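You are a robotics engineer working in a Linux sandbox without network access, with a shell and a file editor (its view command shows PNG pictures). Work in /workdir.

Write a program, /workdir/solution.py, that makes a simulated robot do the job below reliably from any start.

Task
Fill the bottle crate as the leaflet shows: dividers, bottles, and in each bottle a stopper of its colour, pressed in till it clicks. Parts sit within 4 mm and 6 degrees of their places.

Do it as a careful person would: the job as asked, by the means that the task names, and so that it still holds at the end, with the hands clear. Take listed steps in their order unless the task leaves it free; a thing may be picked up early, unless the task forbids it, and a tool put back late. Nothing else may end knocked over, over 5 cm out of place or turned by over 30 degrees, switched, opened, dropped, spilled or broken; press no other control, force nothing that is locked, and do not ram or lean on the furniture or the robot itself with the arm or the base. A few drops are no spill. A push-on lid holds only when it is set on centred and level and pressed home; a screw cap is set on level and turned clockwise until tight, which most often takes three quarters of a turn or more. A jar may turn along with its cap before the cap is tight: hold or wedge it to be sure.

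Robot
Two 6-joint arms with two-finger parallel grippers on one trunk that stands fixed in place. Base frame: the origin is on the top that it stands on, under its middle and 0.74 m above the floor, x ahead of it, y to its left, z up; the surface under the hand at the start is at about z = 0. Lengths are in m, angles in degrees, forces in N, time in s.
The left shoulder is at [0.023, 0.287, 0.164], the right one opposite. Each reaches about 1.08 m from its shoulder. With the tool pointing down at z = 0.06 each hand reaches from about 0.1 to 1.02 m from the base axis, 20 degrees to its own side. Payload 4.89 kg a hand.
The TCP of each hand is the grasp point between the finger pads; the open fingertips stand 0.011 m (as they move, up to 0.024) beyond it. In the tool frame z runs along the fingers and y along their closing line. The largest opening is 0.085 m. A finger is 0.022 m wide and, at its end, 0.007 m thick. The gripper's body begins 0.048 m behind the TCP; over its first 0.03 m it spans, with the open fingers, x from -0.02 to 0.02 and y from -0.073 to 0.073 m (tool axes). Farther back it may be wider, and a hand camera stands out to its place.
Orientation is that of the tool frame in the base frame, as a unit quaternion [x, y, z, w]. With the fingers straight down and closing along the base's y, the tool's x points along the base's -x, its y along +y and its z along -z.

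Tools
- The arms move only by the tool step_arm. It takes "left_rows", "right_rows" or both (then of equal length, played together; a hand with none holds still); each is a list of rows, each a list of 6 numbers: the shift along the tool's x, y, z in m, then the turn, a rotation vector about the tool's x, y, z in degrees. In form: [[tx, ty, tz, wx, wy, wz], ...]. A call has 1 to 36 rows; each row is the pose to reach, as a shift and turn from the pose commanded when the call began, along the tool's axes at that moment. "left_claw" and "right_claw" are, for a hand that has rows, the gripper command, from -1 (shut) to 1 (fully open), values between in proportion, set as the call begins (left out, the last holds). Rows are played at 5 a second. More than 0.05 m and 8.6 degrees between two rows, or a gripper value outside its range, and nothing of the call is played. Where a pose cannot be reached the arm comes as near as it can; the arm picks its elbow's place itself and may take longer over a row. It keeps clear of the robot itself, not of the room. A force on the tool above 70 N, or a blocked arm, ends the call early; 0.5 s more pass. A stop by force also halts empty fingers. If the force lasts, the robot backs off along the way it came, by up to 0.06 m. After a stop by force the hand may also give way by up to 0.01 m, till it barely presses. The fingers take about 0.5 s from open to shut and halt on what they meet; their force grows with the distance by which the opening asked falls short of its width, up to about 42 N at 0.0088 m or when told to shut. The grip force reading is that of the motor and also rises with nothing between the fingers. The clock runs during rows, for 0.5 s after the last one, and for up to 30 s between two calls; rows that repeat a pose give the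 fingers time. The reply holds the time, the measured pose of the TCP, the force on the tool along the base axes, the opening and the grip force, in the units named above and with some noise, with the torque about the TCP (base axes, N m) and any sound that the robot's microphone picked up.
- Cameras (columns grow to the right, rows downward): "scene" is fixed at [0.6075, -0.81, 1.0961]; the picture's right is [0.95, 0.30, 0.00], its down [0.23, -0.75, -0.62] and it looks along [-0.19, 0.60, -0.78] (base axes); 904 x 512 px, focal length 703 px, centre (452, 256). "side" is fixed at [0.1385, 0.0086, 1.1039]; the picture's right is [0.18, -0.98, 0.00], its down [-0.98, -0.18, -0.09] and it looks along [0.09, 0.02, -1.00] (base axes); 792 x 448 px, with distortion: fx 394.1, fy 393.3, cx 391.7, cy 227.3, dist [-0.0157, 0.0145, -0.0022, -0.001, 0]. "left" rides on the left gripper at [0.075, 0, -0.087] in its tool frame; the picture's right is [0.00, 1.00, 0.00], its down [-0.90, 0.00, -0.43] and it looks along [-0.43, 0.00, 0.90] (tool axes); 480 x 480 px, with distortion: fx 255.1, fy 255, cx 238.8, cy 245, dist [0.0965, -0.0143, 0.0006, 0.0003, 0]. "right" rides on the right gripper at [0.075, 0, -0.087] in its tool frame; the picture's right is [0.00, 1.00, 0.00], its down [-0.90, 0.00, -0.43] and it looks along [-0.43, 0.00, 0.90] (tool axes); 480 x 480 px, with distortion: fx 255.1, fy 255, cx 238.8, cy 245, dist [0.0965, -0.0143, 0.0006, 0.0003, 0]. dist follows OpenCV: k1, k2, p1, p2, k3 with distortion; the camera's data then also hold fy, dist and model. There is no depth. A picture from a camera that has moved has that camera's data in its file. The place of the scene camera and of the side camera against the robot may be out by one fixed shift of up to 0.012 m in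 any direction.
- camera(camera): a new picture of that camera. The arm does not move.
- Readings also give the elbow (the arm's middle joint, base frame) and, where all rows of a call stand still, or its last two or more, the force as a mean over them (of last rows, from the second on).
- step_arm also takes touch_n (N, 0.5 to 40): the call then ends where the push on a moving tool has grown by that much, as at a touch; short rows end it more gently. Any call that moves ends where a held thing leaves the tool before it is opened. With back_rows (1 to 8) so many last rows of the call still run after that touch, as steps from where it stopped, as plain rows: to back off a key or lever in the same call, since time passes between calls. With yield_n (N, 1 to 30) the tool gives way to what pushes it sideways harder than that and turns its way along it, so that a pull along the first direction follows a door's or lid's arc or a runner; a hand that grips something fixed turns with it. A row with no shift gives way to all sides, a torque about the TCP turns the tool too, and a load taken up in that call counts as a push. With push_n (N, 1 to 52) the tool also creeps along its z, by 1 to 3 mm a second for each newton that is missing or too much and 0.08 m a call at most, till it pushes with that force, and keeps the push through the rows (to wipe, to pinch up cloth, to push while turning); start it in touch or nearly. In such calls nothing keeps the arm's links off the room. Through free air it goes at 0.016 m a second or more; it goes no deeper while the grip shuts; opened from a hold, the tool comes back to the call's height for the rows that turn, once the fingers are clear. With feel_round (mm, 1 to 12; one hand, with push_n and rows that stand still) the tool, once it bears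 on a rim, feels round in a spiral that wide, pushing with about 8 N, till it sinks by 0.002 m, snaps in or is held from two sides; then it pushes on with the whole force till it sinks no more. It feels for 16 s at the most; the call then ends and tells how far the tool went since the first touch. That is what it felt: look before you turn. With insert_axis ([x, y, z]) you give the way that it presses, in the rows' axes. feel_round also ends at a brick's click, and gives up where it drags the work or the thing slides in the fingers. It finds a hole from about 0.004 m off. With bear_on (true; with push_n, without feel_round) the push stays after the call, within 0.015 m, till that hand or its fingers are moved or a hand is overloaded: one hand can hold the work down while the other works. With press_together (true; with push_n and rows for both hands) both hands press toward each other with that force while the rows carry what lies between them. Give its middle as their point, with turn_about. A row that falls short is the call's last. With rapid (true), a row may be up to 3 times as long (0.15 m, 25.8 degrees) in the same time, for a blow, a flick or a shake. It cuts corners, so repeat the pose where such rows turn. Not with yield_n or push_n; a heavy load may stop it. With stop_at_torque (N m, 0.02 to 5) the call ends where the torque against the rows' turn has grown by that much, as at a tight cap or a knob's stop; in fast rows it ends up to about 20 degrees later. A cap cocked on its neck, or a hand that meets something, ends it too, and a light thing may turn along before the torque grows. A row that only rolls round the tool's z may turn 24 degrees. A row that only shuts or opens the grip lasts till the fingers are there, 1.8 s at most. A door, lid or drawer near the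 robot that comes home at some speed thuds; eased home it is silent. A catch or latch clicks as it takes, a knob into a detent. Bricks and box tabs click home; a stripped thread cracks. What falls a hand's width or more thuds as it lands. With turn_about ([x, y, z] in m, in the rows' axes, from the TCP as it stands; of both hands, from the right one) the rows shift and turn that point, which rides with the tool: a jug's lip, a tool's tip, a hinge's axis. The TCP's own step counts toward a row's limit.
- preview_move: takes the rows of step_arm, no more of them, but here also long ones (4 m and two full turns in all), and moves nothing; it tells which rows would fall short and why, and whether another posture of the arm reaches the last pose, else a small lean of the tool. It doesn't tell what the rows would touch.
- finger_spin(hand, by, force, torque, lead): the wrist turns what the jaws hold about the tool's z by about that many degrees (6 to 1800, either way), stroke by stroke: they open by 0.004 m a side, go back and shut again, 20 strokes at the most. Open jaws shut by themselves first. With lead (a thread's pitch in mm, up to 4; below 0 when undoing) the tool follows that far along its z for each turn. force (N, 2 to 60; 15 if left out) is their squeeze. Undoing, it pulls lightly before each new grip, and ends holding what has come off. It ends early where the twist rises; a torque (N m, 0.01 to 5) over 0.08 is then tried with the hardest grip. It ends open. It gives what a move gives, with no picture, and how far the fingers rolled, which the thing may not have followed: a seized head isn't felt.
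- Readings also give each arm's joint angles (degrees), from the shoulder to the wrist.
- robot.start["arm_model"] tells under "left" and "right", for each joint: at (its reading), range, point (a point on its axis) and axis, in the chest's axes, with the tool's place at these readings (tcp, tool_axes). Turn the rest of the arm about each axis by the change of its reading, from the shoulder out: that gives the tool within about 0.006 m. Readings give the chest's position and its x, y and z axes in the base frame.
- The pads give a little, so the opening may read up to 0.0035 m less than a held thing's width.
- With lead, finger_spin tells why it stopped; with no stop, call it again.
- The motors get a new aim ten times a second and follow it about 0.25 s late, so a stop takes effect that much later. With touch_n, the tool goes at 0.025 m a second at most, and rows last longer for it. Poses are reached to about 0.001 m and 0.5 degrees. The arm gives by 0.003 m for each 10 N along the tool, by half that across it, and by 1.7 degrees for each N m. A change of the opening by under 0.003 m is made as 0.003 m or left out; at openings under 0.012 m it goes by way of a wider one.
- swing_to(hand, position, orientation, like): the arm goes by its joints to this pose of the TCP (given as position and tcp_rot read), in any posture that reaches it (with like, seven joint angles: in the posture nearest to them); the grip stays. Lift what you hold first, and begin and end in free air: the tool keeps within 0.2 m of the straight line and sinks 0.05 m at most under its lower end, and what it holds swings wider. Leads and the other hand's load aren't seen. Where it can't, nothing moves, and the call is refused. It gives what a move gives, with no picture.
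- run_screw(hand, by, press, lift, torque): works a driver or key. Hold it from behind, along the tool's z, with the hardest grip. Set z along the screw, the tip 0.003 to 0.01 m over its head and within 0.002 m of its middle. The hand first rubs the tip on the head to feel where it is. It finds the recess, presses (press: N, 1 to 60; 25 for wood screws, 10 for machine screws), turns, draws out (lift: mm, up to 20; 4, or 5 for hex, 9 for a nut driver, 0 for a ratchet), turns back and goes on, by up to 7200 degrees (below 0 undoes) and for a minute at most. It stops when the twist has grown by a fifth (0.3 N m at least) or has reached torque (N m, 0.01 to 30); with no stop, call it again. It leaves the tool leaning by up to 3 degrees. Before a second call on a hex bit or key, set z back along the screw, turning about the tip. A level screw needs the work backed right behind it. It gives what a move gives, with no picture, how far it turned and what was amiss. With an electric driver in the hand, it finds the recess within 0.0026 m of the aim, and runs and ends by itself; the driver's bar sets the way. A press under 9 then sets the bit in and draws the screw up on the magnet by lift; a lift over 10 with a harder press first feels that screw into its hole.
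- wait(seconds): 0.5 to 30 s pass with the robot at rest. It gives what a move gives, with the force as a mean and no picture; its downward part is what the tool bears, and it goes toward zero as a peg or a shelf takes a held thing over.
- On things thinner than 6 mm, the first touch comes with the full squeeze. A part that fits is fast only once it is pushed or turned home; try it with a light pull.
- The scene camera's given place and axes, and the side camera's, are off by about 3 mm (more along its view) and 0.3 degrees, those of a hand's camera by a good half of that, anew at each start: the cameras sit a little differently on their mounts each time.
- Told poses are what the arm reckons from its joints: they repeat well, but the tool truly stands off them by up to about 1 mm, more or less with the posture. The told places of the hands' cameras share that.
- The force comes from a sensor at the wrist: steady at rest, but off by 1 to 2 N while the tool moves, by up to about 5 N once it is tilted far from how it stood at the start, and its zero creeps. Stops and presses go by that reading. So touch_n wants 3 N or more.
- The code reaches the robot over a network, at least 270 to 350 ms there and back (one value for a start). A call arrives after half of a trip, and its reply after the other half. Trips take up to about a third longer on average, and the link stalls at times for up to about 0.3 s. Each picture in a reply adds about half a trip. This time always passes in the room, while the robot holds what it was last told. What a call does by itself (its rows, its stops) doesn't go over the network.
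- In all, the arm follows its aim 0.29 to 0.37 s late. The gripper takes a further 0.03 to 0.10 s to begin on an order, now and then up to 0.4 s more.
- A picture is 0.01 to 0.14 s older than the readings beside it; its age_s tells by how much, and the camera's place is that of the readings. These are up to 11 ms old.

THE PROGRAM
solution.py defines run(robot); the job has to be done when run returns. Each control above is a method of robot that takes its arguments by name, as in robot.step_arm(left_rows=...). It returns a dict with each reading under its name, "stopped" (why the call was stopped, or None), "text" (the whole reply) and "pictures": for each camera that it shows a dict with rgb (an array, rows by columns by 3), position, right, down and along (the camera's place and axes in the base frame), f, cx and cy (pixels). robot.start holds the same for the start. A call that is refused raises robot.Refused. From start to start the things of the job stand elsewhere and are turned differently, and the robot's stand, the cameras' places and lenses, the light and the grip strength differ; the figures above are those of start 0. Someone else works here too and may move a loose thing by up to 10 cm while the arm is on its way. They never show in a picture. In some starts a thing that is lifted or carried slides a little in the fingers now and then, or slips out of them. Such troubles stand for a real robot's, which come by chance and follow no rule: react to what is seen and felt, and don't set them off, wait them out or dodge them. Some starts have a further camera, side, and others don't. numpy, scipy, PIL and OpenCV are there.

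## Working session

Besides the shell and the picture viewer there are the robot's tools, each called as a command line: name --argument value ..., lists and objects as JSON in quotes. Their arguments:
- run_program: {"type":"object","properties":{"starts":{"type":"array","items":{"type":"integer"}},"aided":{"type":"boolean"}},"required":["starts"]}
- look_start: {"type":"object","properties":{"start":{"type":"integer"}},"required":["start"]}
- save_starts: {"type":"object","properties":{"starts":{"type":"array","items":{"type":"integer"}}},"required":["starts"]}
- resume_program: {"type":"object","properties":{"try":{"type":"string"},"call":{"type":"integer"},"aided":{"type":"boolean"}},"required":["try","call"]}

Start 0 reads:
t: 0.0
left_position: [0.5419, 0.1457, 0.3492]
left_tcp_rot: [-0.001, 1.0, 0.0, 0.0]
left_wrist_force: [0.0, 0.0, 0.0]
left_torque: [0.0, 0.0, 0.0]
left_gripper_width: 0.0852
left_grip_force: 0.0
left_joint angles: [15.7, 6.3, 0.0, 83.0, 89.3, 90.0, 15.8]
left_elbow: [0.103, 0.401, 0.586]
right_position: [0.5112, -0.3808, 0.2582]
right_tcp_rot: [0.0, 1.0, -0.002, 0.001]
right_wrist_force: [0.0, 0.0, 0.0]
right_torque: [0.0, 0.0, 0.0]
right_gripper_width: 0.0852
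right_grip_force: 0.1
right_joint angles: [-12.2, -6.8, 0.0, 109.4, 102.7, 90.2, -12.2]
right_elbow: [0.0121, -0.403, 0.586]
chest position: [-0.0002, 0.0001, 0.164]
chest axes: [[1.0, 0.0004, 0.0], [-0.0004, 1.0, 0.0], [0.0, 0.0, 1.0]]
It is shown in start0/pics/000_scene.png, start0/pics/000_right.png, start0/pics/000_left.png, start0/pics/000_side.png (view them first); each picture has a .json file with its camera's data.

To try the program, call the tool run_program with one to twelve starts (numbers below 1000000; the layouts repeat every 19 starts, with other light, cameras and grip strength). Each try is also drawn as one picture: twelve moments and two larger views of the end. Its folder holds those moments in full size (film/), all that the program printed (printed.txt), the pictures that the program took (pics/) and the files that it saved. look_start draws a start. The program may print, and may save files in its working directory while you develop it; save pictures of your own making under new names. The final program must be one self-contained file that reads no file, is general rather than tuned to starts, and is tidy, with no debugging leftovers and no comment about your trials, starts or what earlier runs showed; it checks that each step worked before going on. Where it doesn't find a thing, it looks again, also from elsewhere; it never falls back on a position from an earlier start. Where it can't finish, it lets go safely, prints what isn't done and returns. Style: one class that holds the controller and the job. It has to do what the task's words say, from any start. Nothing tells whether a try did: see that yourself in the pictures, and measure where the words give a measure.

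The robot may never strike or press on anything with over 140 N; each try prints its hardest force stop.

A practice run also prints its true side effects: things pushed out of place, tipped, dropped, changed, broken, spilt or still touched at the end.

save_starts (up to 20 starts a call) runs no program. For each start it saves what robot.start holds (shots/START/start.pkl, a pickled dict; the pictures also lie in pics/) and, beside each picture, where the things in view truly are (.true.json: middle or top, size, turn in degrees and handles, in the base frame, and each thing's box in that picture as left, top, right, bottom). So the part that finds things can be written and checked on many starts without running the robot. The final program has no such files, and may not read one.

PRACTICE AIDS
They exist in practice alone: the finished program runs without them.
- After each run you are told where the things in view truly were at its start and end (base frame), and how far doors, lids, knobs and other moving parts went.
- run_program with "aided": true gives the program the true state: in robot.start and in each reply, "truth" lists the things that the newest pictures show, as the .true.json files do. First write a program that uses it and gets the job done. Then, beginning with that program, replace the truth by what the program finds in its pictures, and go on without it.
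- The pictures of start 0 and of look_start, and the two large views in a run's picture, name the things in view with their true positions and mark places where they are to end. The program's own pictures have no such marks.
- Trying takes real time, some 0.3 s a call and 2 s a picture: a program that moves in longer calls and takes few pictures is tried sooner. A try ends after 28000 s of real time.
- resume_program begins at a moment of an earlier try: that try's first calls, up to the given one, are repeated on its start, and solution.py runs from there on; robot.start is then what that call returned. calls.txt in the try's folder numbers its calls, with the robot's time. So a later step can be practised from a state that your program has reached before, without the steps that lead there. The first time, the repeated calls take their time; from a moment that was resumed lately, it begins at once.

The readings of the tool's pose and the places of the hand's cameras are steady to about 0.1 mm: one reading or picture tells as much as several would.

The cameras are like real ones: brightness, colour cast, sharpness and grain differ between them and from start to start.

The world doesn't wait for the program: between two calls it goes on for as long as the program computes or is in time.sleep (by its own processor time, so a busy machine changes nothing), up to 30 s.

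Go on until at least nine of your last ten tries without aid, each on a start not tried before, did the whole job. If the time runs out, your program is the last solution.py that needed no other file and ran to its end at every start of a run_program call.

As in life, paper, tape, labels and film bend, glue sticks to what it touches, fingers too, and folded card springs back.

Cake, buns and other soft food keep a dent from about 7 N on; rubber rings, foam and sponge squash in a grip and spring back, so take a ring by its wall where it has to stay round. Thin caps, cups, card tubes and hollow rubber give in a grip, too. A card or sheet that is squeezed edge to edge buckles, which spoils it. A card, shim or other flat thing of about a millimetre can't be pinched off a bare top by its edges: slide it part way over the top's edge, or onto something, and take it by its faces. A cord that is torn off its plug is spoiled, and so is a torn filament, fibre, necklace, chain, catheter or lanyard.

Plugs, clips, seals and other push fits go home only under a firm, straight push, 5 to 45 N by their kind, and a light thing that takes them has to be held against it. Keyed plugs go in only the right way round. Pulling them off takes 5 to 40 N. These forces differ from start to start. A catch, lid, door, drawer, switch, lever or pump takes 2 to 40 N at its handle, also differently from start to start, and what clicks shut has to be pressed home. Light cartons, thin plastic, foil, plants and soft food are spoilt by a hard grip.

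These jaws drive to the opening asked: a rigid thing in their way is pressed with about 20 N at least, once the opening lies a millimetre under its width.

```bash
cd /workdir; ls -laR . | head -50; cat start0/pics/*.json
```

```text
.:
total 16
drwxr-xr-x  4 agent agent 4096 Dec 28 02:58 .
drwxr-xr-x 22 root  root  4096 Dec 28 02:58 ..
drwxr-xr-x  2 agent agent 4096 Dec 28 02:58 pics
drwxr-xr-x  3 agent agent 4096 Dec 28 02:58 start0

./pics:
total 8
drwxr-xr-x 2 agent agent 4096 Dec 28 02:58 .
drwxr-xr-x 4 agent agent 4096 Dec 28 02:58 ..

./start0:
total 12
drwxr-xr-x 3 agent agent 4096 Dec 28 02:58 .
drwxr-xr-x 4 agent agent 4096 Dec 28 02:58 ..
drwxr-xr-x 2 agent agent 4096 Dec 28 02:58 pics

./start0/pics:
total 1732
drwxr-xr-x 2 agent agent   4096 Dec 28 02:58 .
drwxr-xr-x 3 agent agent   4096 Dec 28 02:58 ..
-rw-r--r-- 1 agent agent    270 Jan  1  1970 000_left.json
-rw-r--r-- 1 agent agent 283646 Jan  1  1970 000_left.png
-rw-r--r-- 1 agent agent    276 Jan  1  1970 000_right.json
-rw-r--r-- 1 agent agent 265596 Jan  1  1970 000_right.png
-rw-r--r-- 1 agent agent    196 Jan  1  1970 000_scene.json
-rw-r--r-- 1 agent agent 662155 Jan  1  1970 000_scene.png
-rw-r--r-- 1 agent agent    275 Jan  1  1970 000_side.json
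-rw-r--r-- 1 agent agent 528725 Jan  1  1970 000_side.png
{"position": [0.4664, 0.1459, 0.4371], "right": [-0.0014, 1.0, -0.0006], "down": [0.9032, 0.0015, 0.4291], "along": [0.4291, 0.0, -0.9032], "f": 255.1, "cx": 238.8, "cy": 245.0, "fy": 255.0, "dist": [0.0965, -0.0143, 0.0006, 0.0003, 0], "model": "radial", "age_s": 0.02}{"position": [0.4355, -0.3799, 0.3463], "right": [-0.0005, 1.0, -0.0042], "down": [0.9023, 0.0022, 0.4309], "along": [0.4309, -0.0035, -0.9023], "f": 255.1, "cx": 238.8, "cy": 245.0, "fy": 255.0, "dist": [0.0965, -0.0143, 0.0006, 0.0003, 0], "model": "radial", "age_s": 0.019}{"position": [0.6075, -0.81, 1.0961], "right": [0.9543, 0.2988, 0.0], "down": [0.2334, -0.7453, -0.6246], "along": [-0.1866, 0.5961, -0.7809], "f": 703.4, "cx": 452.0, "cy": 256.0, "age_s": 0.105}{"position": [0.1385, 0.0086, 1.1039], "right": [0.1798, -0.9837, 0.0], "down": [-0.9793, -0.179, -0.0945], "along": [0.0929, 0.017, -0.9955], "f": 394.1, "cx": 391.7, "cy": 227.3, "fy": 393.3, "dist": [-0.0157, 0.0145, -0.0022, -0.001, 0], "model": "radial", "age_s": 0.073}
```

View /workdir/start0/pics/000_scene.png

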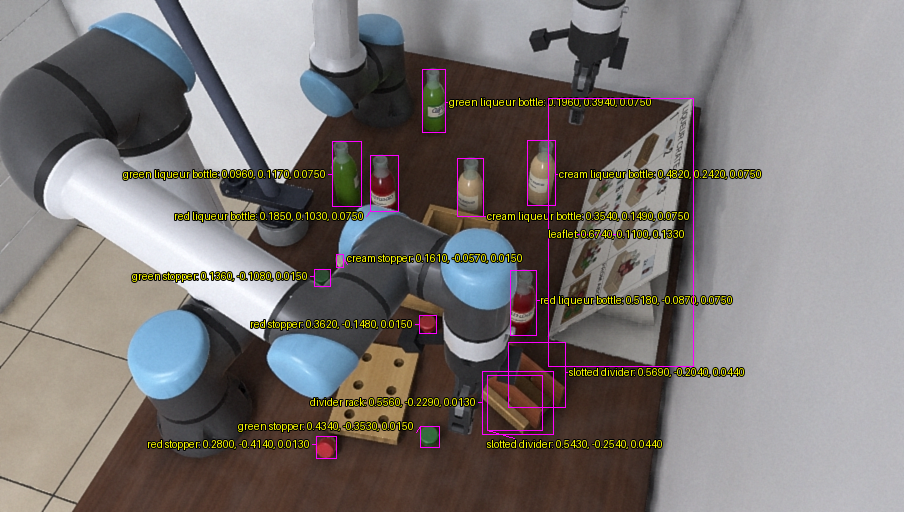

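View /workdir/start0/pics/000_side.png

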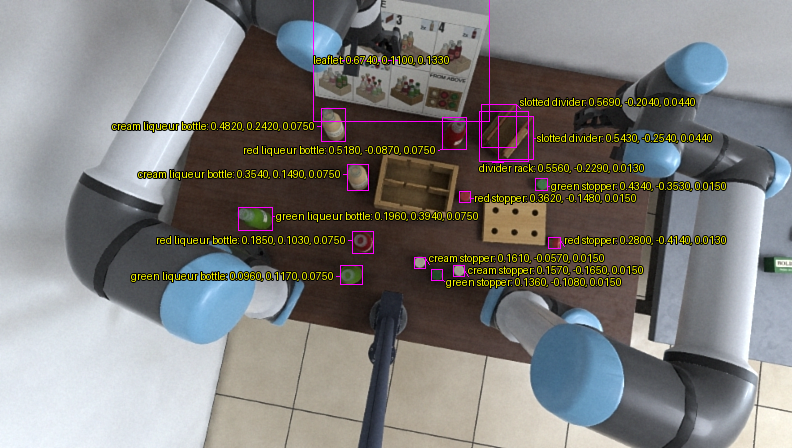

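View /workdir/start0/pics/000_left.png

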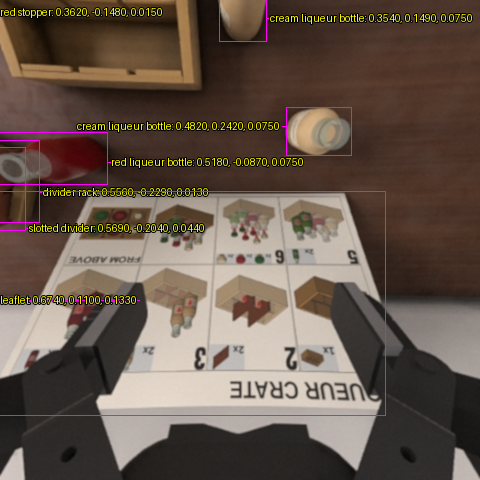

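View /workdir/start0/pics/000_right.png

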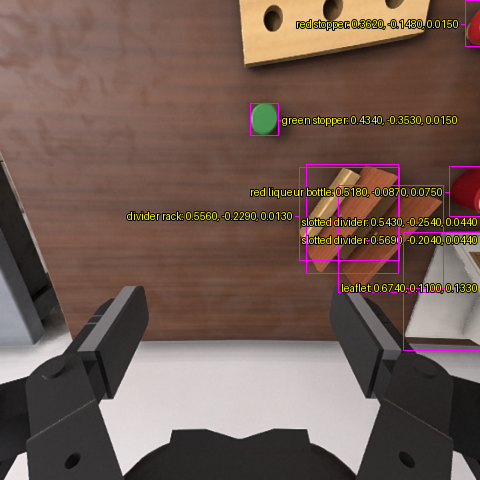

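save_starts --starts '[0,1,2,3,4,5,6,7,8,9,10,11,12,13,14,15,16,17,18]'

```text
shots/0: start.pkl, pics/000_scene.true.json, pics/000_right.true.json, pics/000_left.true.json, pics/000_side.true.json
shots/1: start.pkl, pics/000_scene.true.json, pics/000_right.true.json, pics/000_left.true.json, pics/000_side.true.json
shots/2: start.pkl, pics/000_scene.true.json, pics/000_right.true.json, pics/000_left.true.json, pics/000_side.true.json
shots/3: start.pkl, pics/000_scene.true.json, pics/000_right.true.json, pics/000_left.true.json, pics/000_side.true.json
shots/4: start.pkl, pics/000_scene.true.json, pics/000_right.true.json, pics/000_left.true.json, pics/000_side.true.json
shots/5: start.pkl, pics/000_scene.true.json, pics/000_right.true.json, pics/000_left.true.json, pics/000_side.true.json
shots/6: start.pkl, pics/000_scene.true.json, pics/000_right.true.json, pics/000_left.true.json, pics/000_side.true.json
shots/7: start.pkl, pics/000_scene.true.json, pics/000_right.true.json, pics/000_left.true.json, pics/000_side.true.json
shots/8: start.pkl, pics/000_scene.true.json, pics/000_right.true.json, pics/000_left.true.json, pics/000_side.true.json
shots/9: start.pkl, pics/000_scene.true.json, pics/000_right.true.json, pics/000_left.true.json, pics/000_side.true.json
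shots/10: start.pkl, pics/000_scene.true.json, pics/000_right.true.json, pics/000_left.true.json, pics/000_side.true.json
shots/11: start.pkl, pics/000_scene.true.json, pics/000_right.true.json, pics/000_left.true.json, pics/000_side.true.json
shots/12: start.pkl, pics/000_scene.true.json, pics/000_right.true.json, pics/000_left.true.json, pics/000_side.true.json
shots/13: start.pkl, pics/000_scene.true.json, pics/000_right.true.json, pics/000_left.true.json, pics/000_side.true.json
shots/14: start.pkl, pics/000_scene.true.json, pics/000_right.true.json, pics/000_left.true.json, pics/000_side.true.json
shots/15: start.pkl, pics/000_scene.true.json, pics/000_right.true.json, pics/000_left.true.json, pics/000_side.true.json
shots/16: start.pkl, pics/000_scene.true.json, pics/000_right.true.json, pics/000_left.true.json, pics/000_side.true.json
shots/17: start.pkl, pics/000_scene.true.json, pics/000_right.true.json, pics/000_left.true.json, pics/000_side.true.json
shots/18: start.pkl, pics/000_scene.true.json, pics/000_right.true.json, pics/000_left.true.json, pics/000_side.true.json
```

```bash
cd /workdir; ls -R shots | head -40; nproc; free -g; python3 -c "import cv2, scipy, numpy, sys; print(cv2.__version__, scipy.__version__, numpy.__version__, sys.version)"; pip list 2>/dev/null
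```

```text
shots:
0
1
10
11
12
13
14
15
16
17
18
2
3
4
5
6
7
8
9

shots/0:
pics
start.pkl

shots/0/pics:
000_left.json
000_left.png
000_left.true.json
000_right.json
000_right.png
000_right.true.json
000_scene.json
000_scene.png
000_scene.true.json
000_side.json
000_side.png
000_side.true.json

shots/1:
2
               total        used        free      shared  buff/cache   available
Mem:               3           0           3           0           0           3
Swap:              0           0           0
4.12.0 1.16.1 2.3.5 3.13.15 (main, Aug  5 2026, 12:25:43) [GCC 15.3.0]
```

```bash
cd /workdir; cat shots/0/pics/000_side.true.json; echo; cat shots/0/pics/000_scene.true.json; echo; python3 -c "
import pickle
d=pickle.load(open('shots/0/start.pkl','rb'))
for k,v in d.items():
    if k=='pictures':
        for c,p in v.items(): print(c,{a:(b if a!='rgb' else b.shape) for a,b in p.items()})
    else: print(k,':',v)
"; ls shots/*/pics/*side.png; which gcc g++ cc; python3 -c "help('modules')" 2>/dev/null | tail -80
```

```text
{"time_s": 0.0, "things": [{"name": "slotted divider", "centre": [0.569, -0.204, 0.044], "size": [0.127, 0.006, 0.064], "yaw": -28.0, "tilt": 0, "foot_top_z": [0.012, 0.076], "box": [481, 104, 516, 147]}, {"name": "slotted divider", "centre": [0.543, -0.254, 0.044], "size": [0.127, 0.006, 0.064], "yaw": -28.0, "tilt": 0, "foot_top_z": [0.012, 0.076], "box": [498, 116, 533, 159]}, {"name": "cream liqueur bottle", "centre": [0.354, 0.149, 0.075], "size": [0.05, 0.05, 0.15], "yaw": -31.0, "tilt": 0, "foot_top_z": [0.0, 0.15], "box": [347, 164, 368, 190]}, {"name": "cream liqueur bottle", "centre": [0.482, 0.242, 0.075], "size": [0.05, 0.05, 0.15], "yaw": -45.0, "tilt": 0, "foot_top_z": [0.0, 0.15], "box": [321, 108, 345, 141]}, {"name": "red liqueur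 bottle", "centre": [0.185, 0.103, 0.075], "size": [0.05, 0.05, 0.15], "yaw": 0.0, "tilt": 0, "foot_top_z": [0.0, 0.15], "box": [352, 231, 373, 253]}, {"name": "red liqueur bottle", "centre": [0.518, -0.087, 0.075], "size": [0.05, 0.05, 0.15], "yaw": 8.0, "tilt": 0, "foot_top_z": [0.0, 0.15], "box": [442, 117, 466, 149]}, {"name": "green liqueur bottle", "centre": [0.096, 0.117, 0.075], "size": [0.05, 0.05, 0.15], "yaw": 156.0, "tilt": 0, "foot_top_z": [0.0, 0.15], "box": [340, 265, 362, 284]}, {"name": "green liqueur bottle", "centre": [0.196, 0.394, 0.075], "size": [0.05, 0.05, 0.15], "yaw": 75.0, "tilt": 0, "foot_top_z": [0.0, 0.15], "box": [238, 207, 272, 230]}, {"name": "cream stopper", "centre": [0.161, -0.057, 0.015], "size": [0.03, 0.03, 0.03], "yaw": 79.0, "tilt": 0, "foot_top_z": [0.0, 0.03], "box": [414, 257, 425, 268]}, {"name": "cream stopper", "centre": [0.157, -0.165, 0.015], "size": [0.03, 0.03, 0.03], "yaw": -65.0, "tilt": 0, "foot_top_z": [0.0, 0.03], "box": [453, 265, 464, 276]}, {"name": "red stopper", "centre": [0.362, -0.148, 0.015], "size": [0.03, 0.03, 0.03], "yaw": -15.0, "tilt": 0, "foot_top_z": [0.0, 0.03], "box": [459, 191, 470, 202]}, {"name": "red stopper", "centre": [0.28, -0.414, 0.013], "size": [0.03, 0.03, 0.03], "yaw": 177.0, "tilt": 62, "foot_top_z": [-0.009, 0.036], "box": [548, 237, 560, 248]}, {"name": "green stopper", "centre": [0.434, -0.353, 0.015], "size": [0.03, 0.03, 0.03], "yaw": -148.0, "tilt": 0, "foot_top_z": [0.0, 0.03], "box": [535, 178, 547, 190]}, {"name": "green stopper", "centre": [0.136, -0.108, 0.015], "size": [0.03, 0.03, 0.03], "yaw": -95.0, "tilt": 0, "foot_top_z": [0.0, 0.03], "box": [431, 269, 442, 280]}, {"name": "divider rack", "centre": [0.556, -0.229, 0.013], "size": [0.1, 0.096, 0.026], "yaw": -28.0, "tilt":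 0, "foot_top_z": [0.0, 0.026], "box": [479, 111, 528, 161]}, {"name": "leaflet", "centre": [0.674, 0.11, 0.133], "size": [0.42, 0.193, 0.265], "yaw": -90.0, "tilt": 0, "foot_top_z": [0.0, 0.265], "box": [313, -1, 489, 121]}]}
{"time_s": 0.0, "things": [{"name": "slotted divider", "centre": [0.569, -0.204, 0.044], "size": [0.127, 0.006, 0.064], "yaw": -28.0, "tilt": 0, "foot_top_z": [0.012, 0.076], "box": [508, 342, 565, 407]}, {"name": "slotted divider", "centre": [0.543, -0.254, 0.044], "size": [0.127, 0.006, 0.064], "yaw": -28.0, "tilt": 0, "foot_top_z": [0.012, 0.076], "box": [487, 375, 542, 430]}, {"name": "cream liqueur bottle", "centre": [0.354, 0.149, 0.075], "size": [0.05, 0.05, 0.15], "yaw": -31.0, "tilt": 0, "foot_top_z": [0.0, 0.15], "box": [457, 158, 483, 216]}, {"name": "cream liqueur bottle", "centre": [0.482, 0.242, 0.075], "size": [0.05, 0.05, 0.15], "yaw": -45.0, "tilt": 0, "foot_top_z": [0.0, 0.15], "box": [527, 140, 555, 205]}, {"name": "red liqueur bottle", "centre": [0.185, 0.103, 0.075], "size": [0.05, 0.05, 0.15], "yaw": 0.0, "tilt": 0, "foot_top_z": [0.0, 0.15], "box": [370, 155, 398, 211]}, {"name": "red liqueur bottle", "centre": [0.518, -0.087, 0.075], "size": [0.05, 0.05, 0.15], "yaw": 8.0, "tilt": 0, "foot_top_z": [0.0, 0.15], "box": [510, 270, 536, 335]}, {"name": "green liqueur bottle", "centre": [0.096, 0.117, 0.075], "size": [0.05, 0.05, 0.15], "yaw": 156.0, "tilt": 0, "foot_top_z": [0.0, 0.15], "box": [332, 141, 361, 206]}, {"name": "green liqueur bottle", "centre": [0.196, 0.394, 0.075], "size": [0.05, 0.05, 0.15], "yaw": 75.0, "tilt": 0, "foot_top_z": [0.0, 0.15], "box": [422, 69, 445, 132]}, {"name": "cream stopper", "centre": [0.161, -0.057, 0.015], "size": [0.03, 0.03, 0.03], "yaw": 79.0, "tilt": 0, "foot_top_z": [0.0, 0.03], "box":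 [336, 254, 343, 267]}, {"name": "cream stopper", "centre": [0.157, -0.165, 0.015], "size": [0.03, 0.03, 0.03], "yaw": -65.0, "tilt": 0, "foot_top_z": [0.0, 0.03]}, {"name": "red stopper", "centre": [0.362, -0.148, 0.015], "size": [0.03, 0.03, 0.03], "yaw": -15.0, "tilt": 0, "foot_top_z": [0.0, 0.03], "box": [419, 315, 436, 333]}, {"name": "red stopper", "centre": [0.28, -0.414, 0.013], "size": [0.03, 0.03, 0.03], "yaw": 177.0, "tilt": 62, "foot_top_z": [-0.009, 0.036], "box": [316, 436, 336, 458]}, {"name": "green stopper", "centre": [0.434, -0.353, 0.015], "size": [0.03, 0.03, 0.03], "yaw": -148.0, "tilt": 0, "foot_top_z": [0.0, 0.03], "box": [420, 426, 439, 447]}, {"name": "green stopper", "centre": [0.136, -0.108, 0.015], "size": [0.03, 0.03, 0.03], "yaw": -95.0, "tilt": 0, "foot_top_z": [0.0, 0.03], "box": [314, 269, 330, 286]}, {"name": "divider rack", "centre": [0.556, -0.229, 0.013], "size": [0.1, 0.096, 0.026], "yaw": -28.0, "tilt": 0, "foot_top_z": [0.0, 0.026], "box": [482, 371, 553, 434]}, {"name": "leaflet", "centre": [0.674, 0.11, 0.133], "size": [0.42, 0.193, 0.265], "yaw": -90.0, "tilt": 0, "foot_top_z": [0.0, 0.265], "box": [548, 98, 693, 366]}]}
stopped : None
text : t: 0.0
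left_position: [0.5419, 0.1457, 0.3492]
left_tcp_rot: [-0.001, 1.0, 0.0, 0.0]
left_wrist_force: [0.0, 0.0, 0.0]
left_torque: [0.0, 0.0, 0.0]
left_gripper_width: 0.0852
left_grip_force: 0.0
left_joint angles: [15.7, 6.3, 0.0, 83.0, 89.3, 90.0, 15.8]
left_elbow: [0.103, 0.401, 0.586]
right_position: [0.5112, -0.3808, 0.2582]
right_tcp_rot: [0.0, 1.0, -0.002, 0.001]
right_wrist_force: [0.0, 0.0, 0.0]
right_torque: [0.0, 0.0, 0.0]
right_gripper_width: 0.0852
right_grip_force: 0.1
right_joint angles: [-12.2, -6.8, 0.0, 109.4, 102.7, 90.2, -12.2]
right_elbow: [0.0121, -0.403, 0.586]
chest position: [-0.0002, 0.0001, 0.164]
chest axes: [[1.0, 0.0004, 0.0], [-0.0004, 1.0, 0.0], [0.0, 0.0, 1.0]]
t : 0.0
left_position : [0.5419, 0.1457, 0.3492]
left_tcp_rot : [-0.001, 1.0, 0.0, 0.0]
left_wrist_force : [0.0, 0.0, 0.0]
left_torque : [0.0, 0.0, 0.0]
left_gripper_width : 0.0852
left_grip_force : 0.0
left_joint angles : [15.7, 6.3, 0.0, 83.0, 89.3, 90.0, 15.8]
left_elbow : [0.103, 0.401, 0.586]
right_position : [0.5112, -0.3808, 0.2582]
right_tcp_rot : [0.0, 1.0, -0.002, 0.001]
right_wrist_force : [0.0, 0.0, 0.0]
right_torque : [0.0, 0.0, 0.0]
right_gripper_width : 0.0852
right_grip_force : 0.1
right_joint angles : [-12.2, -6.8, 0.0, 109.4, 102.7, 90.2, -12.2]
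right_elbow : [0.0121, -0.403, 0.586]
chest position : [-0.0002, 0.0001, 0.164]
chest axes : [[1.0, 0.0004, 0.0], [-0.0004, 1.0, 0.0], [0.0, 0.0, 1.0]]
scene {'position': array([ 0.6075, -0.81  ,  1.0961]), 'right': array([0.9543, 0.2988, 0.    ]), 'down': array([ 0.2334, -0.7453, -0.6246]), 'along': array([-0.1866,  0.5961, -0.7809]), 'f': 703.4, 'cx': 452.0, 'cy': 256.0, 'age_s': 0.105, 'rgb': (512, 904, 3)}
right {'position': array([ 0.4355, -0.3799,  0.3463]), 'right': array([-5.0e-04,  1.0e+00, -4.2e-03]), 'down': array([0.9023, 0.0022, 0.4309]), 'along': array([ 0.4309, -0.0035, -0.9023]), 'f': 255.1, 'cx': 238.8, 'cy': 245.0, 'fy': 255.0, 'dist': array([ 0.0965, -0.0143,  0.0006,  0.0003,  0.    ]), 'model': 'radial', 'age_s': 0.019, 'rgb': (480, 480, 3)}
left {'position': array([0.4664, 0.1459, 0.4371]), 'right': array([-1.4e-03,  1.0e+00, -6.0e-04]), 'down': array([0.9032, 0.0015, 0.4291]), 'along': array([ 0.4291,  0.    , -0.9032]), 'f': 255.1, 'cx': 238.8, 'cy': 245.0, 'fy': 255.0, 'dist': array([ 0.0965, -0.0143,  0.0006,  0.0003,  0.    ]), 'model': 'radial', 'age_s': 0.02, 'rgb': (480, 480, 3)}
side {'position': array([0.1385, 0.0086, 1.1039]), 'right': array([ 0.1798, -0.9837,  0.    ]), 'down': array([-0.9793, -0.179 , -0.0945]), 'along': array([ 0.0929,  0.017 , -0.9955]), 'f': 394.1, 'cx': 391.7, 'cy': 227.3, 'fy': 393.3, 'dist': array([-0.0157,  0.0145, -0.0022, -0.001 ,  0.    ]), 'model': 'radial', 'age_s': 0.073, 'rgb': (448, 792, 3)}
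arm_model : {'left': {'at': [15.68, 6.27, 0.0, 83.04, 89.28, 90.0, 15.78], 'range': [[-170.0, 170.0], [-95.0, 112.0], [0.0, 0.0], [2.0, 164.0], [-66.0, 273.0], [-170.0, 170.0], [-175.0, 175.0]], 'point': [[0.06, 0.42, 0.0], [0.0227, 0.2871, 0.0], [0.0227, 0.2871, 0.0], [0.1028, 0.4007, 0.4225], [0.4802, 0.2948, 0.4272], [0.4458, 0.1725, 0.4272], [0.5421, 0.1455, 0.3272]], 'axis': [[0.0, 0.0, -1.0], [0.2703, 0.9628, 0.0], [0.0, 0.0, 0.0], [0.2703, 0.9628, 0.0], [-0.2703, -0.9628, 0.0], [0.9628, -0.2703, -0.0006], [0.0005, -0.0002, 1.0]], 'slides': [False, False, False, False, False, False, False], 'tcp': [0.542, 0.1455, 0.1851], 'tool_axes': [[-1.0, -0.0017, 0.0005], [-0.0017, 1.0, 0.0002], [-0.0005, 0.0002, -1.0]]}, 'right': {'at': [-12.19, -6.81, 0.0, 109.45, 102.74, 90.15, -12.22], 'range': [[-170.0, 170.0], [-95.0, 112.0], [0.0, 0.0], [2.0, 164.0], [-66.0, 273.0], [-170.0, 170.0], [-175.0, 175.0]], 'point': [[0.06, -0.42, 0.0], [0.0891, -0.2851, 0.0], [0.0891, -0.2851, 0.0], [0.0122, -0.4025, 0.422], [0.3861, -0.4833, 0.3363], [0.4129, -0.3591, 0.3363], [0.5108, -0.3806, 0.2365]], 'axis': [[0.0, 0.0, 1.0], [0.2112, 0.9774, 0.0], [0.0, 0.0, 0.0], [0.2112, 0.9774, 0.0], [-0.2112, -0.9774, 0.0], [-0.9774, 0.2112, -0.0019], [0.0013, -0.003, -1.0]], 'slides': [False, False, False, False, False, False, False], 'tcp': [0.5109, -0.381, 0.0944], 'tool_axes': [[-1.0, -0.0005, -0.0013], [-0.0005, 1.0, -0.003], [0.0013, -0.003, -1.0]]}}
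shots/0/pics/000_side.png
shots/1/pics/000_side.png
shots/10/pics/000_side.png
shots/11/pics/000_side.png
shots/12/pics/000_side.png
shots/13/pics/000_side.png
shots/14/pics/000_side.png
shots/15/pics/000_side.png
shots/16/pics/000_side.png
shots/17/pics/000_side.png
shots/18/pics/000_side.png
shots/2/pics/000_side.png
shots/3/pics/000_side.png
shots/4/pics/000_side.png
shots/5/pics/000_side.png
shots/6/pics/000_side.png
shots/7/pics/000_side.png
shots/8/pics/000_side.png
shots/9/pics/000_side.png
__future__          _string             fileinput           resource
__hello__           _strptime           fnmatch             rlcompleter
__phello__          _struct             fractions           robot_link
_abc                _suggestions        fsspec              runpy
_aix_support        _symtable           ftplib              sched
_android_support    _sysconfig          functools           scipy
_apple_support      _sysconfigdata__linux_x86_64-linux-gnu gc                  secrets
_ast                _testbuffer         genericpath         select
_asyncio            _testcapi           getopt              selectors
_bisect             _testclinic         getpass             shelve
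_blake2             _testclinic_limited gettext             shlex
_bz2                _testexternalinspection glfw                shutil
_codecs             _testimportmultiple glob                signal
_codecs_cn          _testinternalcapi   graphlib            site
_codecs_hk          _testlimitedcapi    grp                 smtplib
_codecs_iso2022     _testmultiphase     gzip                socket
_codecs_jp          _testsinglephase    hashlib             socketserver
_codecs_kr          _thread             heapq               sqlite3
_codecs_tw          _threading_local    hmac                sre_compile
_collections        _tokenize           html                sre_constants
_collections_abc    _tracemalloc        http                sre_parse
_colorize           _typing             idlelib             ssl
_compat_pickle      _uuid               imaplib             stat
_compression        _warnings           importlib           statistics
_contextvars        _weakref            importlib_resources string
_csv                _weakrefset         inspect             stringprep
_ctypes             _xxtestfuzz         io                  struct
_ctypes_test        _zoneinfo           ipaddress           subprocess
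_curses             abc                 itertools           symtable
_curses_panel       absl                json                sys
_datetime           antigravity         keyword             sysconfig
_dbm                argparse            linecache           syslog
_decimal            array               locale              tabnanny
_elementtree        ast                 logging             tarfile
_functools          asyncio             lzma                tempfile
_gdbm               atexit              mailbox             termios
_hashlib            base64              marshal             test
_heapq              bdb                 math                textwrap
_imp                binascii            mimetypes           this
_interpchannels     bisect              mmap                threading
_interpqueues       builtins            modulefinder        time
_interpreters       bz2                 mujoco              timeit
_io                 cProfile            multiprocessing     tkinter
_ios_support        calendar            netrc               token
_json               cmath               ntpath              tokenize
_locale             cmd                 nturl2path          tomllib
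_lsprof             code                numbers             trace
_lzma               codecs              numpy               traceback
_markupbase         codeop              opcode              tracemalloc
_md5                collections         operator            tty
_multibytecodec     colorsys            optparse            turtle
_multiprocessing    compileall          os                  turtledemo
_opcode             concurrent          pathlib             types
_opcode_metadata    configparser        pdb                 typing
_operator           contextlib          pickle              typing_extensions
_osx_support        contextvars         pickletools         unicodedata
_pickle             copy                pkgutil             unittest
_posixshmem         copyreg             platform            urllib
_posixsubprocess    csv                 plistlib            uuid
_py_abc             ctypes              poplib              venv
_pydatetime         curses              posix               warnings
_pydecimal          cv2                 posixpath           wave
_pyio               dataclasses         pprint              weakref
_pylong             datetime            profile             webbrowser
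_pyrepl             dbm                 pstats              wsgiref
_queue              decimal             pty                 xml
_random             difflib             pwd                 xmlrpc
_sha1               dis                 py_compile          xxlimited
_sha2               doctest             pyclbr              xxlimited_35
_sha3               email               pydoc               xxsubtype
_signal             encodings           pydoc_data          zipapp
_sitebuiltins       ensurepip           pyexpat             zipfile
_socket             enum                queue               zipimport
_sqlite3            errno               quopri              zipp
_sre                etils               random              zlib
_ssl                faulthandler        re                  zoneinfo

Enter any module name to get more help.  Or, type "modules spam" to search
for modules whose name or summary contain the string "spam".
which: no gcc in (/usr/local/sbin:/usr/local/bin:/usr/sbin:/usr/bin:/sbin:/bin)
which: no g++ in (/usr/local/sbin:/usr/local/bin:/usr/sbin:/usr/bin:/sbin:/bin)
which: no cc in (/usr/local/sbin:/usr/local/bin:/usr/sbin:/usr/bin:/sbin:/bin)
```

```bash
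cd /workdir; mkdir -p v; cat > mont.py <<'EOF'
import sys, cv2, numpy as np
def montage(files, cols, scale=1.0, out='v/m.png', labels=None):
    ims=[cv2.imread(f) if isinstance(f,str) else f for f in files]
    ims=[cv2.resize(i,None,fx=scale,fy=scale,interpolation=cv2.INTER_AREA if scale<1 else cv2.INTER_CUBIC) for i in ims]
    h=max(i.shape[0] for i in ims); w=max(i.shape[1] for i in ims)
    rows=(len(ims)+cols-1)//cols
    M=np.zeros((rows*h,cols*w,3),np.uint8)
    for k,i in enumerate(ims):
        i=i.copy()
        lab = labels[k] if labels else (files[k] if isinstance(files[k],str) else str(k))
        cv2.putText(i,str(lab)[-40:],(4,14),cv2.FONT_HERSHEY_SIMPLEX,0.45,(0,255,255),1,cv2.LINE_AA)
        M[(k//cols)*h:(k//cols)*h+i.shape[0],(k%cols)*w:(k%cols)*w+i.shape[1]]=i
    cv2.imwrite(out,M)
if __name__=='__main__':
    montage(sys.argv[4:],int(sys.argv[2]),float(sys.argv[3]),sys.argv[1])
EOF
python3 mont.py v/a.png 2 1 shots/{1,2,3,4,5,6}/pics/000_side.png; python3 mont.py v/b.png 2 1 shots/{1,2,3,4,5,6}/pics/000_scene.png
```

```text
(no output)
```

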